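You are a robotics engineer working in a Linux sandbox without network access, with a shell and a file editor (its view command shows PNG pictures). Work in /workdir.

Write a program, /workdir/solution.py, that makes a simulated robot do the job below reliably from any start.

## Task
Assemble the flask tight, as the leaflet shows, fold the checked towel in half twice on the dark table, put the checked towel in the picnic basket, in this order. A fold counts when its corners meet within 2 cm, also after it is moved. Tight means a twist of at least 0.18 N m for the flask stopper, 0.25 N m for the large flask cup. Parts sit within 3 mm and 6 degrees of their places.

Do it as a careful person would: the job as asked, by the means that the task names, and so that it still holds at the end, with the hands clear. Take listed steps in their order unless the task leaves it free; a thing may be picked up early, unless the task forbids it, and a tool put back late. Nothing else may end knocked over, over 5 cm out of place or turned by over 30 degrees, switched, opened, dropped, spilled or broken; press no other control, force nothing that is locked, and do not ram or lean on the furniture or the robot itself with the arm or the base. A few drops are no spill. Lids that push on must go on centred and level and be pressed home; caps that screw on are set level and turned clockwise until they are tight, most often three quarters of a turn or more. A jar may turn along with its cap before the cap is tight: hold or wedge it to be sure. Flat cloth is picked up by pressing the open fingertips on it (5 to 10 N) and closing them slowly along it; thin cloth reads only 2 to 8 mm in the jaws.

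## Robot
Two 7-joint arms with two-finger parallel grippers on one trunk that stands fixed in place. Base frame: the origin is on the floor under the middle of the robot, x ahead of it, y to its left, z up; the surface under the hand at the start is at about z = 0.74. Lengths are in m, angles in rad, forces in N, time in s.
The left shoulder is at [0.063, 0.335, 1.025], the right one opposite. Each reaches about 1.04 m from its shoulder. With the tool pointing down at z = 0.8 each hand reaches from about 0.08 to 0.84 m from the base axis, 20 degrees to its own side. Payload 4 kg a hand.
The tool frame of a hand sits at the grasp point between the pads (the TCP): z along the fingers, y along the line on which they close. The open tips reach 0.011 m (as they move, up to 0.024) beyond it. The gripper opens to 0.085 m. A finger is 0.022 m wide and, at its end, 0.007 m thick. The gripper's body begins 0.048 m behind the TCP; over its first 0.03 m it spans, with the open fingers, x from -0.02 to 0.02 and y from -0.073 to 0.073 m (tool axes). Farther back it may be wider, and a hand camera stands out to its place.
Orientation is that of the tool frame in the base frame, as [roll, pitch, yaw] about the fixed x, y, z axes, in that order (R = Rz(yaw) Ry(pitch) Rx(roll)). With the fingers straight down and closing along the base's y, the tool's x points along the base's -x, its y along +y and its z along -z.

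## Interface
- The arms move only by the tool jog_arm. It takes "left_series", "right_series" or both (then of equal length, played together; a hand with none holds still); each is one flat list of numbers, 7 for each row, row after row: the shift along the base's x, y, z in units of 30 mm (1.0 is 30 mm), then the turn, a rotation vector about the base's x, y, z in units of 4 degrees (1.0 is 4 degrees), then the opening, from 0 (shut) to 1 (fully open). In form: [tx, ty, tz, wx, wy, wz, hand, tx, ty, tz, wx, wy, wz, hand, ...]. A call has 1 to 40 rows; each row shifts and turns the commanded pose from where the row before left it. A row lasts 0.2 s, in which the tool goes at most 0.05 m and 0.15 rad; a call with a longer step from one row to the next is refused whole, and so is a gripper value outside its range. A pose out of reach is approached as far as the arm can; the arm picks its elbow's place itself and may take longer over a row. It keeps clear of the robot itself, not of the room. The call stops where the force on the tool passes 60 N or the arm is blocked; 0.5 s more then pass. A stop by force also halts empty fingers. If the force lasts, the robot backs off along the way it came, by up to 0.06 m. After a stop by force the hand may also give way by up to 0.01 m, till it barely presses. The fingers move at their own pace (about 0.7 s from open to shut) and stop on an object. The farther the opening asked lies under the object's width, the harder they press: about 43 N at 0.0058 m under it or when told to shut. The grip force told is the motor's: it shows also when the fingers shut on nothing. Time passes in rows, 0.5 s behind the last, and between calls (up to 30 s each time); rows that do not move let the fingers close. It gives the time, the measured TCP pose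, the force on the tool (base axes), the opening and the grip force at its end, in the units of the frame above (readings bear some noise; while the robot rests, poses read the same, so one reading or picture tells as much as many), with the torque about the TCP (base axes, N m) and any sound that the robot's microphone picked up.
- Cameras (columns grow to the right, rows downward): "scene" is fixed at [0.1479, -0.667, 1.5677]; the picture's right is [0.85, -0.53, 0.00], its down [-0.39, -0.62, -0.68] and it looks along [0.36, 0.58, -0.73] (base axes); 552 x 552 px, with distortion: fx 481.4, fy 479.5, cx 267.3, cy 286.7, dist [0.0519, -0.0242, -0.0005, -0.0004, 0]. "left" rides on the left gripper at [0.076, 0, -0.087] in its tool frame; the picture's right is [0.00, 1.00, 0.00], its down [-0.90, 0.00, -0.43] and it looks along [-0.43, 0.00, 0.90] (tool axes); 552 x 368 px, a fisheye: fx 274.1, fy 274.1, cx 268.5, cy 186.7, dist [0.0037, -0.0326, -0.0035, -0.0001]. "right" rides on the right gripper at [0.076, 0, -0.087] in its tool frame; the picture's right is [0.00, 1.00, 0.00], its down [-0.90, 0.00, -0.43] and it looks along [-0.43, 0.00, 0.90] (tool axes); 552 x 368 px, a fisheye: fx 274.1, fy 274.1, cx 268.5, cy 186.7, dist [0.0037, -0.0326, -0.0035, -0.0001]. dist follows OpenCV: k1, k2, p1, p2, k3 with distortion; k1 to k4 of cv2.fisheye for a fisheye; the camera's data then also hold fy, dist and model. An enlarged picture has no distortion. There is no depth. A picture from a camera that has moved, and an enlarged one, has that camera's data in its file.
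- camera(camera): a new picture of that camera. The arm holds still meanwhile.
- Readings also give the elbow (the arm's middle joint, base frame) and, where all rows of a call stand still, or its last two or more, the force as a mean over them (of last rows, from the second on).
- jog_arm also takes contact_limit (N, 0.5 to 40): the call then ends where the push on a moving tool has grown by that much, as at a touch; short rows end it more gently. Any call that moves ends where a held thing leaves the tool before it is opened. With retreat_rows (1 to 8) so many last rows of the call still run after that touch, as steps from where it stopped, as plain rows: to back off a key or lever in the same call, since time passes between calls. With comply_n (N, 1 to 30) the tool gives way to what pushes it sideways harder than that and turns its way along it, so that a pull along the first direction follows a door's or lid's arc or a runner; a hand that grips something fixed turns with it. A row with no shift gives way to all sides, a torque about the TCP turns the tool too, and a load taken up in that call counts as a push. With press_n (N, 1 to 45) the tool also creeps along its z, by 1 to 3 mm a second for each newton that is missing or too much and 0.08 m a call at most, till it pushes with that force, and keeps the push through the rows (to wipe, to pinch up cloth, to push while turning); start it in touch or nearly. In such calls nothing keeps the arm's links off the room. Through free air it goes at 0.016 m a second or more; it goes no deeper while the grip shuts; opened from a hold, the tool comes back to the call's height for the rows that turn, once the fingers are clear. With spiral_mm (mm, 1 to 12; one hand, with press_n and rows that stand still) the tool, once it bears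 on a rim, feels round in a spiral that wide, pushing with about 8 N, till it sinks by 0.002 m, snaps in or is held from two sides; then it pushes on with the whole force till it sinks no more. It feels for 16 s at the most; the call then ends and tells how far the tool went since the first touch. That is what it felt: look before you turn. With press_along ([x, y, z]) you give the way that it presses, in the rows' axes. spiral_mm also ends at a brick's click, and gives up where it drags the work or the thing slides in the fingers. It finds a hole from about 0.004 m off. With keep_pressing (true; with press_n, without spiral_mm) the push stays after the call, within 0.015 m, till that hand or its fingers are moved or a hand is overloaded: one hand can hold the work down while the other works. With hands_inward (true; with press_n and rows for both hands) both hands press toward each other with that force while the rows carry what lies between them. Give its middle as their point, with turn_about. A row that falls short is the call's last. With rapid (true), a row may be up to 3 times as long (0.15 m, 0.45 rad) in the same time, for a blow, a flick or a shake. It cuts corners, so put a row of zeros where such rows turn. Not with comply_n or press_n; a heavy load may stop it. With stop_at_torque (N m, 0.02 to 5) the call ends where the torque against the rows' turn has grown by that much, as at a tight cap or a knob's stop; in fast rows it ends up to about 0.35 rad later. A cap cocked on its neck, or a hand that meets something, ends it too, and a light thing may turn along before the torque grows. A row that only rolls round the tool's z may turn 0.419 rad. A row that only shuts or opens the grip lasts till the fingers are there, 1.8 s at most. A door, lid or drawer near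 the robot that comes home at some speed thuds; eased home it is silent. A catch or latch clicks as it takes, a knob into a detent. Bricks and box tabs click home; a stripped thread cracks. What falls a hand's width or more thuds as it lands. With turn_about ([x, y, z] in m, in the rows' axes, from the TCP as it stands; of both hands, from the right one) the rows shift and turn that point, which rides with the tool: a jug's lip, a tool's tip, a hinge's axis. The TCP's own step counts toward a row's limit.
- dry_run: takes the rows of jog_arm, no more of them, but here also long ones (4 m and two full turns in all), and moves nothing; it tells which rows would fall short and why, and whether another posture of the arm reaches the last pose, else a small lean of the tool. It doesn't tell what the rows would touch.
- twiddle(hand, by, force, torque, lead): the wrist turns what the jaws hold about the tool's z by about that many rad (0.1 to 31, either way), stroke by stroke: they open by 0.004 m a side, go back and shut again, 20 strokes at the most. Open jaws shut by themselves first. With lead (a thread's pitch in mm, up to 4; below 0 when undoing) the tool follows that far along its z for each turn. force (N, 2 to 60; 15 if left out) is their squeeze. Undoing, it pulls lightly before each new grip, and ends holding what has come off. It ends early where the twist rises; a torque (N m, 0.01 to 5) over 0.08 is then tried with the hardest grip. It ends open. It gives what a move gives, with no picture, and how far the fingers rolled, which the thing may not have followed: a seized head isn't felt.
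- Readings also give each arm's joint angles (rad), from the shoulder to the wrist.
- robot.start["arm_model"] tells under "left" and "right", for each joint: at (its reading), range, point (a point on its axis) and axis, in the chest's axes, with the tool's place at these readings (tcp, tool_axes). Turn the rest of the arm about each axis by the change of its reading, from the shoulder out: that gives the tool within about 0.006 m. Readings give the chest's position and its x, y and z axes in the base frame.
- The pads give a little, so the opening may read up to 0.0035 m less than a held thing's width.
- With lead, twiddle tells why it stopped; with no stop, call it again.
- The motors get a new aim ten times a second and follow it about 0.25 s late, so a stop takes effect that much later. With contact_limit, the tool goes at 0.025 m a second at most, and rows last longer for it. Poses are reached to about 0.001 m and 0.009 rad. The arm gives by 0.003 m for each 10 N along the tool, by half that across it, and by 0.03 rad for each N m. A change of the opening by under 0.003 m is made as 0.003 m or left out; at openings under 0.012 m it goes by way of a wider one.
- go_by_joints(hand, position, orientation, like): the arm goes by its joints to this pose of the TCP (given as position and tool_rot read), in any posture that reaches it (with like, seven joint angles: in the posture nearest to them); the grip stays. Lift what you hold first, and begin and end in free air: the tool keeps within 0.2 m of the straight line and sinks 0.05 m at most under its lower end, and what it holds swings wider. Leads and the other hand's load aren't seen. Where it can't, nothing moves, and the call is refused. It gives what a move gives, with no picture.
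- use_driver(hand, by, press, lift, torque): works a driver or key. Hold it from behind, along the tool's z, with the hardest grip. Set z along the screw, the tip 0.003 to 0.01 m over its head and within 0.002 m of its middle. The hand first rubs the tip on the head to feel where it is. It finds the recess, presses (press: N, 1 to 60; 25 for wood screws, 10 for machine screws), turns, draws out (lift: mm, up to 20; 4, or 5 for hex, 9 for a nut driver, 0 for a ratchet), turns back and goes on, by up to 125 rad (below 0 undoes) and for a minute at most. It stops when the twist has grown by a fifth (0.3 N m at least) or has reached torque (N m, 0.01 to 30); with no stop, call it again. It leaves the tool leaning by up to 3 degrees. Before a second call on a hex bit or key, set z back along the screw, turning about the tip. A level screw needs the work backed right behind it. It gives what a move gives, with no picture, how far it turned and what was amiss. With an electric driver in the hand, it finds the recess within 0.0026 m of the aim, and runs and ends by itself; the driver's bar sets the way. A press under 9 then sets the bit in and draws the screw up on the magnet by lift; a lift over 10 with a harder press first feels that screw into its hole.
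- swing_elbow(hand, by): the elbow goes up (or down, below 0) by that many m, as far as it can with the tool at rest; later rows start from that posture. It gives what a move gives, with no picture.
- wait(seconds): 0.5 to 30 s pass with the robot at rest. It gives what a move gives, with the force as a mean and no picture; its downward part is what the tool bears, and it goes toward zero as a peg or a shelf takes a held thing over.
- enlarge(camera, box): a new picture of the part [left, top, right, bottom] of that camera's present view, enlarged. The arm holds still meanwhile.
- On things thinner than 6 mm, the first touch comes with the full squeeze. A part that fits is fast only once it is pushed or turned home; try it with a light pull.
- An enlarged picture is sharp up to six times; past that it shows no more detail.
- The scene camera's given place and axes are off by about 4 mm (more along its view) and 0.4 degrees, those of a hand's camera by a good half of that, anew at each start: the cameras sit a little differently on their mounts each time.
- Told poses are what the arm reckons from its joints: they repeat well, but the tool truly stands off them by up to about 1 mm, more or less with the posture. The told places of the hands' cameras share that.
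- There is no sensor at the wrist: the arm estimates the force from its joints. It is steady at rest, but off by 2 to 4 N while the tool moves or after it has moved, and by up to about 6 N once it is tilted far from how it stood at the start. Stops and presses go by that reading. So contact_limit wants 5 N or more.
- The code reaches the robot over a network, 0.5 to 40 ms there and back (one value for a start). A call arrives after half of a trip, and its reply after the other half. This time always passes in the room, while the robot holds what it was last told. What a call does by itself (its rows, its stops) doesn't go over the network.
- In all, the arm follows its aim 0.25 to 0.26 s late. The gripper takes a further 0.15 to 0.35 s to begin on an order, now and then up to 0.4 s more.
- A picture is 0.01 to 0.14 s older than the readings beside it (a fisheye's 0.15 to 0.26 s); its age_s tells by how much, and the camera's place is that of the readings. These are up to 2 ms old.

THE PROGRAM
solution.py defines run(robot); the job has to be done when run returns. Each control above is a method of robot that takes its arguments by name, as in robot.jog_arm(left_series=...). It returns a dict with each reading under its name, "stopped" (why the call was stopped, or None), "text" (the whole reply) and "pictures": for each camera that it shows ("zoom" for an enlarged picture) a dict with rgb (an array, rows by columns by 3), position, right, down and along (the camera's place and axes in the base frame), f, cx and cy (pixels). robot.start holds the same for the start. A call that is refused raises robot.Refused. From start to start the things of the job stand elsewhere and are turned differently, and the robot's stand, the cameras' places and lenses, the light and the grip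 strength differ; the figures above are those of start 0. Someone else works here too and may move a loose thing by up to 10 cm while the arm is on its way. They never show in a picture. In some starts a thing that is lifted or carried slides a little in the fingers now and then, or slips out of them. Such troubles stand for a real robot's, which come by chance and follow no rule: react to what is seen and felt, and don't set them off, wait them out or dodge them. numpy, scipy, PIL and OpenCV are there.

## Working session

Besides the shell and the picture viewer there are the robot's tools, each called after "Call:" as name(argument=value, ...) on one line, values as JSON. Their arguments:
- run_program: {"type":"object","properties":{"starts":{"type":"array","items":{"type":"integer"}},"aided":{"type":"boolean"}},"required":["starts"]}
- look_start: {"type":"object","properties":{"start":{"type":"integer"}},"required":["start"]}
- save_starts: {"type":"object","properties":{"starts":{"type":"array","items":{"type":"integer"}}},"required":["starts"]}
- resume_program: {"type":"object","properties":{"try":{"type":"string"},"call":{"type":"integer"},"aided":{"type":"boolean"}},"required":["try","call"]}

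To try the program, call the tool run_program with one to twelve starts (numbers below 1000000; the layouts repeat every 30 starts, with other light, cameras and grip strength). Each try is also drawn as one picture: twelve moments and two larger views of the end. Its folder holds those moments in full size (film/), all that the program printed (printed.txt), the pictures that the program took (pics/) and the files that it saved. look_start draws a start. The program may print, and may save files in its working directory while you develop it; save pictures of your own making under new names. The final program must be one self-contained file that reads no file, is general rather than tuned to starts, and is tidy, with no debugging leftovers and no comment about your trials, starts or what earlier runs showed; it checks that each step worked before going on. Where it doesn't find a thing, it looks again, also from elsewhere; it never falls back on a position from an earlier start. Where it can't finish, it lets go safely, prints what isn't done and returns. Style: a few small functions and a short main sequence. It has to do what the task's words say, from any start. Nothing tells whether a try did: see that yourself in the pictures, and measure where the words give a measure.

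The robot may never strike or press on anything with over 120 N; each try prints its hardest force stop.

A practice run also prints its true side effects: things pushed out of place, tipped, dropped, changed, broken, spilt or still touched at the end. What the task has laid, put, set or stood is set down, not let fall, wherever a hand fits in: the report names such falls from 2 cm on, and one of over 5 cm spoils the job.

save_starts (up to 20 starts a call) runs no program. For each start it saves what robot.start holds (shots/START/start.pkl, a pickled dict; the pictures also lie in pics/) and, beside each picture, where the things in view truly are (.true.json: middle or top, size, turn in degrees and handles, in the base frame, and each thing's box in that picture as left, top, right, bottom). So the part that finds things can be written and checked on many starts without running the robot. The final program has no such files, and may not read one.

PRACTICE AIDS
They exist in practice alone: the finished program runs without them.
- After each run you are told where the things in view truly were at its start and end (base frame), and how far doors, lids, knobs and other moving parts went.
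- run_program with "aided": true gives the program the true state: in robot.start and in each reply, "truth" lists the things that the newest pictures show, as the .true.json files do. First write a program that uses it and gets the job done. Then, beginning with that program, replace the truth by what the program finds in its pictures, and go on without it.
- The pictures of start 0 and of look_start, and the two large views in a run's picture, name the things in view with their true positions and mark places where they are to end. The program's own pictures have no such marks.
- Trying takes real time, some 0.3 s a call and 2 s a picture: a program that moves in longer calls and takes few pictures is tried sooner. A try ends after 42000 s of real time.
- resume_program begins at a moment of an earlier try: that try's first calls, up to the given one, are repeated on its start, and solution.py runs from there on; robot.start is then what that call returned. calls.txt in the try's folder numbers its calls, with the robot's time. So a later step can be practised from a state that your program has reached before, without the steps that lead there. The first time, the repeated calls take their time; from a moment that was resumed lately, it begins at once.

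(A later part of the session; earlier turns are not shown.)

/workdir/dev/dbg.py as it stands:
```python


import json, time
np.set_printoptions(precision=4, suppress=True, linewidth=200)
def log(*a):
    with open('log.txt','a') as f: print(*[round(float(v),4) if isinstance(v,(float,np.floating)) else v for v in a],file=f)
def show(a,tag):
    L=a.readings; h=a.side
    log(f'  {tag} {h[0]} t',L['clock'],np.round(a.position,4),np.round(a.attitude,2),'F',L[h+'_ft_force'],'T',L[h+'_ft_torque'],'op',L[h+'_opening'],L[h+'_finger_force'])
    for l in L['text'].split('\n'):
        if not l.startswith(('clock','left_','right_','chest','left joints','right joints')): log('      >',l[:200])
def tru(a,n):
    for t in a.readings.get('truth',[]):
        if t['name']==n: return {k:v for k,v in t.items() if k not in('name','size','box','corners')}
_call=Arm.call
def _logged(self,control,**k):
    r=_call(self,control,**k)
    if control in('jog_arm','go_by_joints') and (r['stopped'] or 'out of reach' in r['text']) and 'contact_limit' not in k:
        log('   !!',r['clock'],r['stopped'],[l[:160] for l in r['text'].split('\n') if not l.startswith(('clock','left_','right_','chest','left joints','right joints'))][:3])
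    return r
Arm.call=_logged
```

View /workdir/pics/m.png

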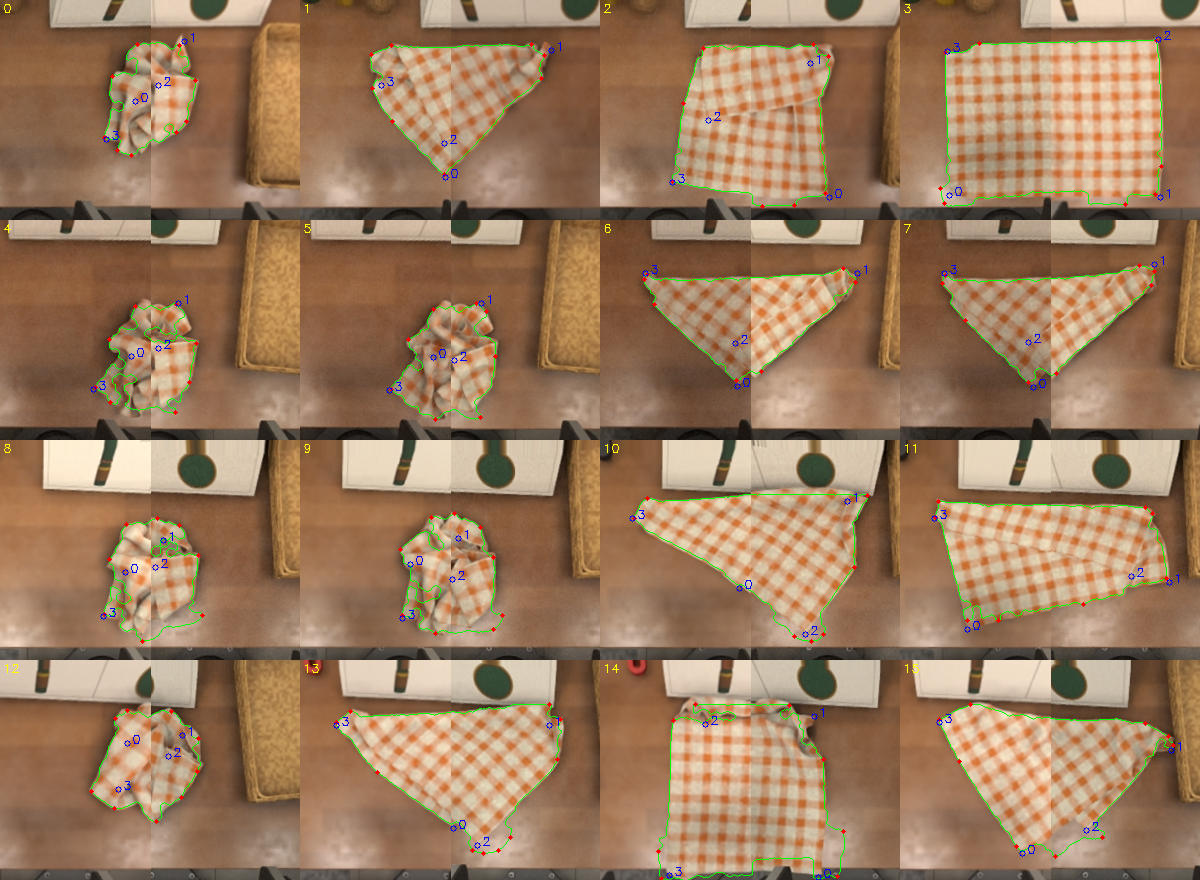

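```bash
cd /workdir; cat mk.sh; wc -l src/*.py dev/*.py; cat src/a_core.py src/b_see.py
```

```text
#!/bin/sh
cat src/*.py dev/dbg.py "$@" > solution.py && python3 -m py_compile solution.py
   244 src/a_core.py
   131 src/b_see.py
   158 src/c_table.py
   336 src/d_flask.py
   239 src/e_cloth.py
   114 src/f_towel.py
    24 dev/cam.py
    87 dev/cloth.py
     4 dev/common.py
    21 dev/dbg.py
     1 dev/layouts.py
    31 dev/lib0.py
    13 dev/mont.py
   170 dev/old_cloth.py
   157 dev/old_e_towel.py
    13 dev/t1.py
    12 dev/t10.py
    11 dev/t11.py
    14 dev/t2.py
    23 dev/t3.py
    28 dev/t4.py
    13 dev/t5.py
    12 dev/t6.py
    11 dev/t7.py
    19 dev/t8.py
    18 dev/t9.py
    17 dev/tab.py
     1 dev/var.py
    58 dev/x1.py
    10 dev/x2.py
    10 dev/x3.py
    10 dev/x4.py
     4 dev/x5.py
    27 dev/x6.py
    20 dev/x7.py
    16 dev/x8.py
     8 dev/x9.py
  2085 total
"""Assemble the tea flask, fold the checked towel twice and lay it in the picnic basket."""
from collections import namedtuple

import cv2
import numpy as np
from scipy import ndimage, optimize
from scipy.spatial.transform import Rotation

TABLE = 0.74                                # height of the table top
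JAWS = 0.085                                # widest opening
LENS = np.array([0.076, 0.0, -0.087])       # hand camera in the tool frame
PALM = 0.047                                # from the TCP back to the gripper's body
UPPER, FORE = 0.421, 0.314                  # lengths of upper arm and forearm
UP = np.array([0.0, 0.0, 1.0])
FLIP = np.diag([1.0, -1.0, -1.0])


class Failure(Exception):
    """A step could not be done."""


class Mishap(Failure):
    """A step went wrong, but is worth another try."""


# ---------------------------------------------------------------- geometry

def at(xy, height):
    """The point that lies so high above the table."""
    return np.array([xy[0], xy[1], TABLE + height])


def heading(angle):
    return np.array([np.cos(angle), np.sin(angle)])


def bearing(vector):
    return np.arctan2(vector[1], vector[0])


def wrap(angle):
    return (angle + np.pi) % (2 * np.pi) - np.pi


def length(vector):
    return np.linalg.norm(vector, axis=-1)


def tool_axes(attitude):
    """Tool frame for (yaw, pitch, roll). At zero it points down with its camera on the +x side;
    pitch swings the fingertips toward the camera's side, roll swings them to the left of it."""
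    yaw, pitch, roll = attitude
    return Rotation.from_euler("ZYX", [yaw, -pitch, roll]).as_matrix() @ FLIP


def tip_reach(width):
    """How far the fingertips stand beyond the TCP at this opening."""
    return np.sqrt(0.0575 ** 2 - (width / 2 - 0.0052) ** 2) - 0.0333


# ---------------------------------------------------------------- arms

class Arm:
    """One arm with its gripper and camera; both arms share one dict of readings."""

    def __init__(self, robot, side, readings):
        self.robot, self.side, self.readings = robot, side, readings
        self.winding = -1 if side == "left" else 1
        self.shoulder = np.array([0.06, -0.33 * self.winding, 1.025])
        self.width = min(self.opening, JAWS)
        self.lens_error = np.zeros(3)
        self.load = self.wood = None
        self.lens = self.picture()
        self.lens_axes = {name: self.axes.T @ self.lens[name] for name in ("right", "down", "along")}
        self.resync()

    def read(self, name):
        return np.array(self.readings[f"{self.side}_{name}"])

    @property
    def position(self):
        return self.read("position")

    @property
    def axes(self):
        return Rotation.from_euler("xyz", self.read("tool_rot")).as_matrix()

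    @property
    def opening(self):
        return float(self.read("opening"))

    def call(self, control, **arguments):
        reply = getattr(self.robot, control)(**arguments)
        self.readings.update(reply)
        return reply

    def resync(self):
        """Take the measured pose as the commanded one, with the yaw wound as the last joint is."""
        yaw, pitch, roll = Rotation.from_matrix(self.axes @ FLIP).as_euler("ZYX")
        wrist = self.position - 0.31 * self.axes[:, 2]
        wound = bearing(wrist - self.read("elbow")) + self.winding * self.read("joint angles")[6]
        self.aim = self.position
        self.attitude = np.array([wound + wrap(yaw - wound), -pitch, roll])

    def posture(self, position, attitude, margin=0.0):
        """The joint angles for a pose with the elbow straight up, or None if it is too near or too far."""
        axes = tool_axes(attitude)
        span = position - 0.31 * axes[:, 2] - self.shoulder
        reach = length(span)
        if not 0.245 + margin < reach < 0.735 - margin:
            return None
        lean = np.arccos(span[2] / reach) - np.arccos((reach ** 2 + UPPER ** 2 - FORE ** 2) / (2 * UPPER * reach))
        bend = np.arccos((reach ** 2 - UPPER ** 2 - FORE ** 2) / (2 * UPPER * FORE))
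        forearm = Rotation.from_euler("ZY", [bearing(span), lean + bend])
        roll, flex, spin = (forearm.inv() * Rotation.from_matrix(axes @ np.diag([-1, -1, 1]))).as_euler("ZYZ")
        if abs(roll) > np.pi / 2:
            roll, flex, spin = wrap(roll + np.pi), -flex, wrap(spin + np.pi)
        return np.array([bearing(span) * self.winding, lean, 0, bend, -roll * self.winding, flex, -spin * self.winding])

    def reaches(self, position, attitude, margin=0.015):
        """Whether the arm gets to this pose with some play left in its joints."""
        joints = self.posture(position, attitude, margin)
        return joints is not None and abs(joints[5]) < 1.95 and abs(attitude[0] - joints[0] * self.winding) < 2.5

    def swing(self, position, attitude):
        """Go to a pose by the joints, ending with the elbow up."""
        self.call("go_by_joints", hand=self.side, position=[float(value) for value in position],
                  orientation=Rotation.from_matrix(tool_axes(attitude)).as_euler("xyz").tolist(),
                  like=self.posture(position, attitude).tolist())
        self.aim, self.attitude = np.array(position), np.array(attitude)

    def rows(self, poses):
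        """Rows of jog_arm that lead through these (position, attitude) poses."""
        rows, here, axes = [], self.aim, tool_axes(self.attitude)
        for position, attitude in poses:
            turned = tool_axes(attitude)
            turn = Rotation.from_matrix(turned @ axes.T).as_rotvec(degrees=True)
            rows += [*(position - here) / 0.03, *turn / 4, self.width / JAWS]
            here, axes = position, turned
        return [float(value) for value in rows]

    def line(self, position=None, attitude=None, step=0.04, count=None, start=None):
        """Evenly spaced poses from the present (or the given) pose to another."""
        here, held = start or (self.aim, self.attitude)
        position = here if position is None else np.asarray(position, float)
        attitude = held if attitude is None else np.asarray(attitude, float)
        count = count or int(max(length(position - here) / step, np.abs(attitude - held).sum() / 0.14)) + 1
        return [(here + (position - here) * k / count, held + (attitude - held) * k / count)
                for k in range(1, count + 1)]

    def go(self, position=None, attitude=None, step=0.04, pause=0, **options):
        poses = self.line(position, attitude, step)
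        return play({self: poses + poses[-1:] * pause}, **options)

    def grip(self, width):
        self.width = float(np.clip(width, 0, JAWS))
        return self.go()

    def settle(self, position, attitude):
        """Go to a pose and trim away what the joints' friction leaves over."""
        self.go(position, attitude, pause=1)
        for _ in range(4):
            miss = position - self.position
            lean = Rotation.from_matrix(tool_axes(attitude) @ self.axes.T).as_rotvec()
            if length(miss[:2]) < 0.0004 and length(lean[:2]) < 0.005:
                break
            row = [*0.7 * miss / 0.03, *0.5 * np.degrees(lean) / 4, self.width / JAWS]
            self.call("jog_arm", **{f"{self.side}_series": [float(value) for value in row]})

    def picture(self):
        return self.call("camera", camera=self.side)["pictures"][self.side]

    def close_up(self, centre, radius):
        """An enlarged picture of the level disc around this point."""
        camera = dict(self.lens, position=self.position + self.axes @ LENS,
                      **{name: self.axes @ axis for name, axis in self.lens_axes.items()})
        outline = project(camera, centre + radius * SPOKES)
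        box = np.clip([outline.min(0), outline.max(0)], 0, camera["rgb"].shape[1::-1]).ravel()
        return self.call("enlarge", camera=self.side, box=[int(v) for v in box])["pictures"]["zoom"]


def play(paths, **options):
    """Move one arm or both through their poses; True if all of them were reached."""
    count = max(map(len, paths.values()))
    paths = {arm: poses + poses[-1:] * (count - len(poses)) for arm, poses in paths.items()}
    for first in range(0, count, 40):
        part = {arm: poses[first:first + 40] for arm, poses in paths.items()}
        series = {f"{arm.side}_series": arm.rows(poses) for arm, poses in part.items()}
        reply = next(iter(paths)).call("jog_arm", **series, **options)
        arrived = not reply["stopped"] and "out of reach" not in reply["text"]
        for arm, poses in part.items():
            arm.aim, arm.attitude = poses[-1]
            if not arrived or "press_n" in options:
                arm.resync()
        if not arrived:
            return False
    return True


# ---------------------------------------------------------------- pictures

SPOKES = np.array([[*heading(angle), 0] for angle in np.linspace(0, 2 * np.pi, 72, endpoint=False)])


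def project(camera, points):
    """Pixel (column, row) of base-frame points."""
    offset = np.asarray(points) - camera["position"]
    x, y, z = (offset @ camera[name] for name in ("right", "down", "along"))
    if camera.get("model") == "fisheye":
        off_axis = np.hypot(x, y) + 1e-9
        angle = np.arctan2(off_axis, z)
        scale = angle * np.polyval([*camera["dist"][::-1], 1], angle ** 2) / off_axis
    else:
        scale = 1 / np.maximum(z, 1e-6)
    return np.stack([camera["cx"] + camera["f"] * x * scale,
                     camera["cy"] + camera.get("fy", camera["f"]) * y * scale], -1)


def sample(camera, points, image=None):
    """What the picture (or an image of the same view) shows at a 2-d array of points."""
    image = camera["rgb"] if image is None else image
    pixels = project(camera, points).astype(np.float32)
    return cv2.remap(image.astype(np.float32), pixels, None, cv2.INTER_LINEAR, borderMode=cv2.BORDER_REPLICATE)


def rim_contrast(camera, centre, radii):
    """For each radius, how strongly the colour changes across that circle, all the way round."""
    polar = np.sqrt(sample(camera, centre + SPOKES[:, None] * radii[:, None]))
    return length(np.gradient(cv2.GaussianBlur(polar, (7, 1), 1.3), axis=1).mean(0))


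def fit_rims(camera, guess, rims, span=0.006):
    """Centre of the level concentric rims near the guess, and how clear they are."""
    def contrast(shift, pitch):
        radii = np.arange(min(rims) - 0.0012, max(rims) + 0.0012, pitch)
        profile = rim_contrast(camera, guess + np.append(shift, 0) / 1000, radii)
        return sum(profile[np.abs(radii - rim) < 0.0007].max() for rim in rims)

    steps = np.arange(-span, span + 1e-6, 0.001) * 1000
    rough = max((np.array([x, y]) for x in steps for y in steps), key=lambda shift: contrast(shift, 0.0004))
    simplex = rough + [[0, 0], [0.5, 0], [0, 0.5]]
    best = optimize.minimize(lambda shift: -contrast(shift, 0.0001), rough, method="Nelder-Mead",
                             options={"initial_simplex": simplex, "xatol": 0.02, "fatol": 1e-3})
    return guess + np.append(best.x, 0) / 1000, -best.fun


def in_view(camera, points):
    """Which points a hand camera sees past its open fingers."""
    column, row = np.moveaxis(project(camera, points), -1, 0)
    u, v = (column - camera["cx"]) / camera["f"], (row - camera["cy"]) / camera["f"]
    return (np.hypot(u, v) < 0.93) & (row > 1) & (v < 0.5) & ((v < 0.11) | (np.abs(u) < 0.26))


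def tones(rgb, wood):
    """Log lightness, redness and blueness, each against the table's colour."""
    red, green, blue = np.moveaxis(np.log((rgb + 4.0) / (wood + 4.0)), -1, 0)
    return np.stack([green, red - green, blue - green], -1).astype(np.float32)


def wood_colour(camera):
    """The table's colour in this picture."""
    pixels = camera["rgb"][::3, ::3].reshape(-1, 3).astype(float) + 1
    red, green, blue = pixels.T
    brown = (red > 1.25 * green) & (red < 1.65 * green) & (green > 1.2 * blue) & (green < 1.7 * blue) & (red > 45)
    return np.median(pixels[brown] if brown.sum() > 200 else pixels, axis=0)


def annulus(inner, outer, pitch):
    """A filter that takes the mean between two radii."""
    steps = np.arange(-round(outer / pitch) - 1, round(outer / pitch) + 2) * pitch
    radius = np.hypot(*np.meshgrid(steps, steps))
    weights = np.clip(np.minimum(radius - inner, outer - radius) / pitch + 0.5, 0, 1)
    return (weights / weights.sum()).astype(np.float32)


def disc(radius):
    return cv2.getStructuringElement(cv2.MORPH_ELLIPSE, (2 * radius + 1, 2 * radius + 1))


class Grid:
    """Square cells over a stretch of the table; the first index runs along x."""

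    def __init__(self, low, high, pitch):
        self.low, self.pitch = np.array(low, float), pitch
        self.xy = np.stack(np.meshgrid(*(np.arange(a, b, pitch) for a, b in zip(low, high)), indexing="ij"), -1)
        self.shape = self.xy.shape[:2]

    def level(self, height):
        return np.dstack([self.xy, np.full(self.shape, TABLE + height)])

    def lookup(self, values, xy):
        index = np.moveaxis((np.asarray(xy)[..., :2] - self.low) / self.pitch, -1, 0)
        return ndimage.map_coordinates(values, index.reshape(2, -1), order=1, mode="nearest").reshape(index.shape[1:])


def hull(mask):
    """The filled convex hull of a mask."""
    filled = np.zeros(mask.shape, np.uint8)
    if mask.any():
        cv2.fillConvexPoly(filled, cv2.convexHull(cv2.findNonZero(mask.astype(np.uint8))), 1)
    return filled > 0


def blobs(mask):
    """The connected pieces of a mask, largest first."""
    labels, count = ndimage.label(mask)
    sizes = np.bincount(labels.ravel())[1:]
    return [labels == index + 1 for index in np.argsort(-sizes)[:20]] if count else []


def morph(mask, operation, radius):
    return cv2.morphologyEx(mask.astype(np.uint8), operation, disc(radius)) > 0


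# ---------------------------------------------------------------- the flask's parts

# Sizes in m. radius: of the outline; waist: where the pads take it, so far (hold) under its top;
# hole, rim: radii of the top face; tone: that face's colour, as tones() gives it;
# seat: height of the part's foot in the finished flask; thread: how far it screws down to that.
Part = namedtuple("Part", "name radius waist hold hole rim height tone seat thread")
FLASK = Part("tea flask", 0.0303, 0.0234, 0.028, 0.0148, 0.0176, 0.162, (0.70, -0.32, 0.29), 0.000, 0)
SLEEVE = Part("cork sleeve", 0.0303, 0.0303, 0.008, 0.0273, 0.0303, 0.060, (0.25, -0.04, -0.05), 0.030, 0)
BAND = Part("grip band", 0.0303, 0.0303, 0.010, 0.0273, 0.0303, 0.018, (0.42, -0.08, -0.65), 0.090, 0)
RING = Part("shoulder ring", 0.0282, 0.0282, 0.008, 0.0239, 0.0282, 0.010, (0.15, 0.20, -0.12), 0.130, 0)
INFUSER = Part("leaf infuser", 0.0173, 0.0173, 0.005, 0.0109, 0.0173, 0.050, (0.70, -0.31, 0.31), 0.120, 0)
SEAL = Part("stopper seal", 0.0174, 0.0174, 0.007, 0.0079, 0.0174, 0.012, (-0.30, 0.65, 0.23), 0.167, 0)
STOPPER = Part("flask stopper", 0.0174, 0.0174, 0.011, 0, 0.0172, 0.023, (-0.15, -0.30, 0.32), 0.170, 0.006)
SMALL_CUP = Part("small flask cup", 0.0222, 0.0222, 0.020, 0, 0.0219, 0.048, (0.95, -0.32, 0.28), 0.150, 0)
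LARGE_CUP = Part("large flask cup", 0.0270, 0.0270, 0.020, 0, 0.0267, 0.062, (0.20, -0.65, 0.14), 0.140, 0.006)
PARTS = (SLEEVE, BAND, RING, INFUSER, SEAL, STOPPER, SMALL_CUP, LARGE_CUP)
TONE_WEIGHTS = np.array([0.4, 1.5, 1.0], np.float32)


def rims_of(part):
    return [radius for radius in (part.hole, part.rim) if radius]


def stray(image, part):
    """How far these tones lie from that of the part's top."""
    return length((image - np.float32(part.tone)) * TONE_WEIGHTS)


def likeness(part, image, pitch):
    """For each cell of a level view in tones, how much it looks like the middle of the part's top."""
    def mean(values, inner, outer):
        return cv2.filter2D(values, -1, annulus(inner, outer, pitch))

    radius = 0.022 if part is FLASK else part.rim
    inner = part.hole + 0.0007 if part.hole else -1
    face = mean(image, inner, radius - 0.0007)
    contrast = [length(face - mean(image, radius + 0.002, radius + 0.006))]
    if part.hole:
        contrast.append(length(face - mean(image, part.hole - 0.005, part.hole - 0.001)))
    contrast = np.minimum(np.mean(contrast, 0), 2 * np.min(contrast, 0)).clip(0, 0.6)
    return contrast - 2 * mean(stray(image, part), inner, radius - 0.0007)


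def candidates(part, views, on_table):
    """The likeliest places of a part in these hand pictures, best first."""
    grid = Grid((0.2, -0.8), (0.95, 0.85), 0.002)
    total, weight = np.zeros(grid.shape), np.zeros(grid.shape)
    points = grid.level(part.height)
    for view in views:
        row, column = ((view["position"][:2] - grid.low) / grid.pitch).astype(int)
        window = np.s_[max(row - 170, 0):row + 170, max(column - 140, 0):max(column + 140, 1)]
        seen = cv2.erode(in_view(view, points[window]).astype(np.uint8), disc(int(part.radius / grid.pitch)),
                         borderValue=0)
        rays = view["position"] - points[window]
        share = seen * (rays[..., 2] / length(rays)) ** 6
        total[window] += share * likeness(part, tones(sample(view, points[window]), wood_colour(view)), grid.pitch)
        weight[window] += share
    score = np.where((weight > 0.05) & on_table(grid.xy), total / (weight + 1e-9), -9)
    peaks = np.argwhere((score == ndimage.maximum_filter(score, 21)) & (score > -9))
    peaks = sorted(map(tuple, peaks), key=lambda cell: -score[cell])[:4]
    return [grid.xy[cell] for cell in peaks]
```

```bash
cd /workdir; cat src/e_cloth.py src/f_towel.py
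```

```text
# ---------------------------------------------------------------- seeing the towel

LONG, SHORT = 0.43, 0.313                   # the towel's sides
Zone = namedtuple("Zone", "far y")          # where the towel is worked on: its far limit and its middle


def look_down(arms, table, zone):
    """Pictures from both hands, high over the near and the far part of the zone, so that no glare is in all."""
    for arm in arms:
        arm.width = JAWS
    follow({arm: [(draw_in(arm, at(arm.aim, max(arm.aim[2] - TABLE, 0.2)), arm.attitude), arm.attitude)]
            for arm in arms}, step=0.045)
    views = []
    for ahead, pitch in ((0.07, 0.4), (0.24, 0)):
        attitude = np.array([0, pitch, 0])
        follow({arm: [(lens_over(at((table.front + ahead, zone.y - 0.17 * arm.winding), 0), attitude, 0.42), attitude)]
                for arm in arms}, step=0.045, pause=3)
        views += [arm.picture() for arm in arms]
    return views


class Outline:
    """The towel as seen from above: the cells that it covers, and which way its checks run."""

    def __init__(self, views, table, zone):
        self.grid = grid = Grid((table.front - 0.05, zone.y - 0.62), (table.front + 0.45, zone.y + 0.45), 0.002)
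        points = grid.level(0.003)
        seen = np.array([in_view(view, points) for view in views])
        seen &= table.grid.lookup(table.to_tall, grid.xy) > 0.003
        light, red, blue = np.moveaxis([tones(cv2.blur(sample(view, points), (2, 2)), wood_colour(view))
                                        for view in views], -1, 0)
        orange = np.minimum(red - 0.09, -blue - 0.12) / 0.1
        cream = np.minimum((-red - 0.14) / 0.1, (light + 0.3) / 0.2)
        cloth = np.where(seen, np.max([orange, cream, (light - 0.22) / 0.2], 0), 9)
        cloth = np.take_along_axis(np.sort(cloth, 0), (seen.sum(0) > 2).astype(int)[None], 0)[0]
        dots, ground = ((seen & (tone > 0.4) & (light > -0.3)).sum(0) > 0.3 * seen.sum(0) for tone in (orange, cream))
        cloth = (cloth > 0) & seen.any(0) & morph(dots, cv2.MORPH_DILATE, 21) & morph(ground, cv2.MORPH_DILATE, 16)
        pieces = blobs(morph(morph(cloth, cv2.MORPH_CLOSE, 3), cv2.MORPH_OPEN, 2))
        if not pieces or pieces[0].sum() * grid.pitch ** 2 < 0.004:
            raise Mishap("the towel is not to be seen")
        self.mask = ndimage.binary_fill_holes(pieces[0])
        self.area = self.mask.sum() * grid.pitch ** 2
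        self.depth = (ndimage.distance_transform_edt(self.mask) - ndimage.distance_transform_edt(~self.mask)) * grid.pitch
        slopes = [ndimage.gaussian_filter(red, (0, 1.5, 1.5), order=(0, *order)) for order in ((1, 0), (0, 1))]
        slope = ((slopes[0] + 1j * slopes[1]) * seen * (self.depth > 0.008))
        self.grain = ndimage.gaussian_filter((slope ** 4 / (np.abs(slope) ** 2 + 1e-9)).sum(0), 7)
        cells = cv2.findNonZero(self.mask.astype(np.uint8))
        self.vertices = self.places(cv2.approxPolyDP(cv2.convexHull(cells), 4, True))
        box = self.places(cv2.boxPoints(cv2.minAreaRect(cells)))
        self.centre = box.mean(0)
        self.ahead = max(box - np.roll(box, 1, 0), key=lambda side: side[0] / length(side))
        self.ahead /= length(self.ahead)
        self.left = heading(bearing(self.ahead) + np.pi / 2)
        self.size = np.ptp(box @ np.transpose([self.ahead, self.left]), axis=0)

    def places(self, cells):
        return self.grid.low + cells.reshape(-1, 2)[:, ::-1] * self.grid.pitch

    def edge(self, start, direction):
        """Where a ray from this place leaves the towel."""
        across = np.multiply.outer(np.linspace(-0.02, 0.02, 11), heading(bearing(direction) + np.pi / 2))
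        rays = start + across[:, None] + np.multiply.outer(np.arange(0.0005, 0.3, 0.001), direction)
        return start + direction * 0.001 * np.median((self.grid.lookup(self.depth, rays) > 0).sum(1))

    def inside(self, xy, inset, front):
        """The place nearest to this one that lies so far inside the towel, on the table."""
        places = self.grid.xy[(self.depth >= min(inset, self.depth.max())) & (self.grid.xy[..., 0] > front + 0.022)]
        if not len(places):
            raise Failure("the towel hangs off the table")
        return places[np.argmin(length(places - xy))]

    def hem_likeness(self, first, second):
        """How much the line between two vertices looks like a long hem: its length, its course and the checks."""
        line = np.linspace(first, second, 13)[2:-2]
        grain = self.grid.lookup(self.grain, line)
        along = np.mean(np.cos(np.angle(grain) - 4 * bearing(second - first)))
        astray = np.mean(np.abs(self.grid.lookup(self.depth, line)))
        return along - abs(length(second - first) - 0.42) / 0.08 - astray / 0.03

    def missing(self, ahead, left):
        """How far the towel stays away from a corner of the box round it."""
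        corner = self.centre + (ahead * self.size[0] * self.ahead + left * self.size[1] * self.left) / 2
        return -float(self.grid.lookup(self.depth, corner))


def see_towel(arms, table, zone):
    views = look_down(arms, table, zone)
    outline = Outline(views, table, zone)
    record(arms, views, table, zone, outline)
    return outline


# ---------------------------------------------------------------- handling cloth

BITE = 0.036                                # how much cloth a pinch gathers
ABREAST = -np.pi / 2                        # bearing from the left hand to the right one when they are side by side
TILTS = sorted(((pitch, roll) for pitch in np.arange(-0.9, 1, 0.1) for roll in np.arange(-0.9, 1, 0.1)),
               key=lambda tilt: np.hypot(*tilt))[:250]


def tips_of(arm):
    return arm.position + tip_reach(arm.width) * arm.axes[:, 2]


def stance(arm, table, tips, yaw, pitch=0):
    """The pose that puts the shut fingertips at this point, as near to this yaw and pitch as can be, or None."""
    for turn in (0, 0.3, -0.3, 0.7, -0.7, 1.2, -1.2):
        for tilt in TILTS:
            attitude = np.array([yaw + turn, pitch + tilt[0], tilt[1]])
            position = tips + 0.011 * abs(np.sin(attitude[1])) * UP - tip_reach(0) * tool_axes(attitude)[:, 2]
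            if arm.reaches(position, attitude) and hand_room(table, [(position, attitude)], BITE) > 0.003:
                return position, attitude
    return None


def follow(routes, step=0.03, pause=0, **options):
    """Lead the arms through their poses in step with each other; True if they got to the end."""
    paths = {arm: [(arm.aim, arm.attitude)] for arm in routes}
    for goals in zip(*routes.values()):
        if any(goal is None for goal in goals):
            raise Mishap("the towel is out of reach")
        count = max(len(arm.line(*goal, step, start=paths[arm][-1])) for arm, goal in zip(routes, goals))
        for arm, goal in zip(routes, goals):
            paths[arm] += arm.line(*goal, count=count, start=paths[arm][-1])
    return play({arm: poses[1:] + poses[-1:] * pause for arm, poses in paths.items()}, **options)


def lift(arms, height, **options):
    return follow({arm: [(arm.aim + height * UP, arm.attitude)] for arm in arms}, **options)


def arms_gap(poses):
    """The least distance between the middle lines of the two forearms and hands in these poses."""
    lines = []
    for arm, (position, attitude) in poses.items():
        along = tool_axes(attitude)[:, 2]
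        wrist, lean = position - 0.31 * along, arm.posture(position, attitude)[1]
        elbow = arm.shoulder + UPPER * np.append(np.sin(lean) * heading(bearing(wrist - arm.shoulder)), np.cos(lean))
        lines.append(np.vstack([np.linspace(elbow, wrist, 9), np.linspace(wrist, position - 0.1 * along, 6)]))
    return length(lines[0][:, None] - lines[1]).min()


def holding(arms):
    return [arm for arm in arms if arm.width == 0 and arm.opening > 0.0008]


def pinch(poses, bite=BITE):
    """Come from each arm's own side, press the open fingertips on the cloth and close them along it."""
    if any(pose is None for pose in poses.values()):
        raise Mishap("the towel is out of reach")
    for arm in poses:
        arm.width = bite
    ways = {arm: [(draw_in(arm, position + [0, -0.07 * arm.winding, 0.17], attitude), attitude),
                  (position + 0.09 * UP, attitude)] for arm, (position, attitude) in poses.items()}
    if not follow(ways, step=0.045):
        raise Mishap("the hands were stopped on their way to the towel")
    follow({arm: [(position + 0.01 * UP, attitude)] for arm, (position, attitude) in poses.items()}, pause=1)
    widths = [bite] * 4 + [*np.arange(bite - 0.007, 0.002, -0.007), 0, 0, 0]
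    rows = [float(value) for width in widths for value in (0, 0, 0, 0, 0, 0, width / JAWS)]
    next(iter(poses)).call("jog_arm", **{f"{arm.side}_series": rows for arm in poses},
                           press_n=7, press_along=[0, 0, -1])
    for arm in poses:
        arm.width = 0
        arm.resync()
    st(poses, "closed")
    lift(poses, 0.003, pause=2)
    lift(poses, 0.03, step=0.015, pause=1)
    st(poses, "lifted")
    return holding(poses)


def release(arms, width=0.022):
    for arm in arms:
        arm.width = width
    lift(arms, 0)
    lift(arms, 0.07, step=0.02)


class Carrier:
    """Two hands that hold the towel between them and turn with it."""

    def __init__(self, arms, table, pitches=(0, 0)):
        self.arms, self.table, self.pitches = arms, table, pitches
        self.yaws = [arm.attitude[0] - self.axis for arm in arms]
        self.span = self.distance

    @property
    def middle(self):
        return np.mean([tips_of(arm)[:2] for arm in self.arms], 0)

    @property
    def distance(self):
        return length(tips_of(self.arms[1]) - tips_of(self.arms[0]))

    @property
    def axis(self):
        return ABREAST + wrap(bearing(tips_of(self.arms[1]) - tips_of(self.arms[0])) - ABREAST)

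    def go(self, stations, **options):
        """Lead the hands through (middle, height, axis) stations; True if they got to the end."""
        return follow({arm: [stance(arm, self.table, at(middle + side * self.span * heading(axis), height),
                                    yaw + axis, pitch) for middle, height, axis in stations]
                       for arm, side, yaw, pitch in zip(self.arms, (-0.5, 0.5), self.yaws, self.pitches)}, **options)

    def carry(self, stations, **options):
        if not self.go(stations, **options) or len(holding(self.arms)) < 2:
            raise Mishap("the towel did not follow both hands")

    def stretch(self, zone):
        """Lift the towel over the zone and draw the hands apart till it is taut."""
        over = np.array([self.table.front + 0.12, zone.y])
        self.span -= 0.01
        self.carry([(self.middle, 0.2, (self.axis + ABREAST) / 2), (over, 0.38, ABREAST)], step=0.04)
        self.span = 0.53
        self.go([(over, 0.38, ABREAST)], contact_limit=5)
        self.span = self.distance - 0.008
        st(self.arms, f"taut {self.span:.3f}")

    def lay(self, zone, hang, end, height=0.004):
        """Let the towel hang before the table and draw it up over the edge, which smooths it, as far as x = end."""
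        front = self.table.front
        self.carry([(np.array([x, zone.y]), z, ABREAST) for x, z in
                    ((front - 0.03, hang + 0.02), (front - 0.035, 0.45 * hang), (front + 0.05, 0.06),
                     (end - 0.03, height + 0.02), (end, height))])
        rel(self.arms, "laid")
        release(self.arms)


def trail(arm, other, table, zone):
    """Lay the towel out with one hand, from that arm's side of the zone to the other."""
    rest(other, table)
    x = table.front + 0.15
    stations = [(tips_of(arm), 0.25)] + [((x, zone.y + arm.winding * y), z) for y, z in
                                         ((-0.2, 0.46), (-0.1, 0.4), (0.17, 0.06), (0.24, 0.015))]
    follow({arm: [stance(arm, table, at(xy, z), bearing(xy[:2] - arm.shoulder[:2])) for xy, z in stations]}, step=0.04)
    release([arm])
    rest(arm, table)


# ---------------------------------------------------------------- spreading, folding and packing the towel

def lies_flat(outline):
    """Whether the towel lies open and square, its near corners clean; the far hem may be turned back."""
    depth, width = outline.size
    return (abs(width - LONG) < 0.014 and SHORT - 0.055 < depth < SHORT + 0.015 and outline.area > 0.95 * depth * width
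            and all(outline.missing(-1, side) < 0.014 and outline.missing(1, side) < 0.03 for side in (1, -1)))


def hem_poses(arms, table, outline, first, second):
    """Poses in which the hands pinch the towel at two vertices, the left one's first; None if they can't."""
    axis = bearing(second - first)
    inward = heading(axis + np.pi / 2) * np.sign(heading(axis + np.pi / 2) @ (outline.centre - first))
    yaws = (axis, axis + np.pi) if length(second - first) > 0.32 else (axis + np.pi / 2,) * 2
    poses = {arm: stance(arm, table, at(outline.inside(vertex + 0.006 * inward, 0.015, table.front), 0), yaw)
             for arm, vertex, yaw in zip(arms, (first, second), yaws)}
    if any(pose is None or length(pose[1][1:]) > 0.55 for pose in poses.values()) or arms_gap(poses) < 0.16:
        return None
    return poses


def spread_once(arms, table, zone, outline, luck):
    """Take the towel by the ends of a long hem, or what comes nearest to that, and lay it out anew."""
    pairs = [(first, second) for first in outline.vertices for second in outline.vertices
             if first[1] - second[1] > 0.25 * length(first - second) > 0.04]
    pairs.sort(key=lambda pair: pair[0][0] + pair[1][0] - outline.hem_likeness(*pair) + luck())
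    log("pairs", [(np.round(p, 2).ravel().tolist(), round(outline.hem_likeness(*p), 2)) for p in pairs[:3]])
    poses = next(filter(None, (hem_poses(arms, table, outline, *pair) for pair in pairs[:6])), None)
    if poses is None:
        tip = max(outline.vertices, key=lambda vertex: length(vertex - outline.centre) + 0.1 * luck())
        xy = outline.inside(tip, 0.02, table.front)
        arm, other = sorted(arms, key=lambda arm: length(xy - arm.shoulder[:2]))
        rest(other, table)
        poses = {arm: stance(arm, table, at(xy, 0), bearing(xy - arm.shoulder[:2]))}
    if len(pinch(poses)) == 2:
        carrier = Carrier(arms, table)
        carrier.stretch(zone)
        if carrier.span > SHORT + 0.03 and len(holding(arms)) == 2:
            carrier.lay(zone, SHORT, zone.far - 0.04)


def shed(arms, table, zone):
    """If a hand still holds the towel, lay it out with that hand; end with both hands open."""
    keeper = holding(arms)[-1:]
    release([arm for arm in arms if arm not in keeper and arm.width == 0], BITE)
    for arm in keeper:
        trail(arm, arms[arms[0] is arm], table, zone)


def spread_out(arms, table, zone):
    """Lay the towel out again and again till it lies flat; returns its outline then."""
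    dice = np.random.default_rng(0)
    for done in range(14):
        try:
            outline = see_towel(arms, table, zone)
            if lies_flat(outline):
                return outline
            spread_once(arms, table, zone, outline, lambda: 0.08 * done * dice.normal())
        except Mishap as mishap:
            print(f"{mishap}; trying again")
            log("MISHAP", mishap)
        shed(arms, table, zone)
    raise Failure("the towel would not lie flat")


def fold_lengthwise(arms, table, zone, outline):
    """Pinch both ends of the long middle line, so that the halves hang together, and lay them down."""
    poses = {}
    for arm, side in zip(arms, (outline.left, -outline.left)):
        middle = outline.edge(outline.centre + 0.17 * side, -outline.ahead) + SHORT / 2 * outline.ahead
        poses[arm] = stance(arm, table, at(outline.edge(middle, side) - 0.014 * side, 0), bearing(-side))
    if len(pinch(poses)) < 2:
        raise Mishap("the fingers did not get the towel")
    carrier = Carrier(arms, table)
    carrier.carry([(carrier.middle, SHORT / 2 + 0.01, carrier.axis)])
    carrier.lay(zone, SHORT / 2, max(zone.far - 0.14, table.front + 0.18), 0.012)


def fold_across(arms, table, zone, outline):
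    """Pinch both ends of the strip's short middle line, turn it in the air and lay it down."""
    near, far = arms if zone.y > 0 else arms[::-1]
    poses, pitches = {}, {near: 0.35, far: -0.1}
    for arm, side in ((near, -outline.ahead), (far, outline.ahead)):
        middle = np.mean([outline.edge(outline.centre + 0.045 * side, end) for end in (outline.left, -outline.left)], 0)
        xy = outline.edge(middle, side) - 0.016 * side
        poses[arm] = stance(arm, table, at(xy, 0), bearing(outline.ahead), pitches[arm])
    log("gap", arms_gap(poses), [p[1] for p in poses.values()])
    if len(pinch(poses, V.get("bite2", 0.042))) < 2:
        raise Mishap("the fingers did not get the towel")
    carrier = Carrier(arms, table, [pitches[arm] for arm in arms])
    carrier.carry([(carrier.middle, LONG / 2 + 0.01, axis) for axis in (carrier.axis, ABREAST)], step=0.025)
    rel(arms, "turned")
    carrier.lay(zone, LONG / 2, min(zone.far - 0.05, table.front + 0.28), 0.015)


def pack(arms, table, outline, basket):
    """Take the folded towel by its open end and lay it in the basket."""
    left, right = arms
    rest(left, table)
    xy = outline.edge(outline.centre, -outline.ahead) + V.get("inset3", 0.02) * outline.ahead
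    if not pinch({right: stance(right, table, at(xy, 0), bearing(outline.left))}, V.get("bite3", 0.046)):
        raise Mishap("the fingers did not get the towel")
    peek(right, "pack", r=0.09)
    centre, angle = basket
    yaw = angle + np.pi / 2
    stations = [(xy + 0.07 * outline.ahead, 0.13), (xy + 0.15 * outline.ahead, 0.28)]
    stations += [(centre + along * heading(angle), z) for along, z in
                 ((0.11, 0.28), (0.11, 0.215), (0.05, 0.17), (-0.07, 0.06), (-0.095, 0.025))]
    follow({right: [stance(right, table, at(xy, z), yaw) for xy, z in stations[:3]]}, pause=2)
    rel([right], "over basket"); peek_scene(right, "hang", tips_of(right) - 0.1 * UP, 0.2)
    follow({right: [stance(right, table, at(xy, z), yaw) for xy, z in stations[3:]]}, step=0.02)
    release([right])
```

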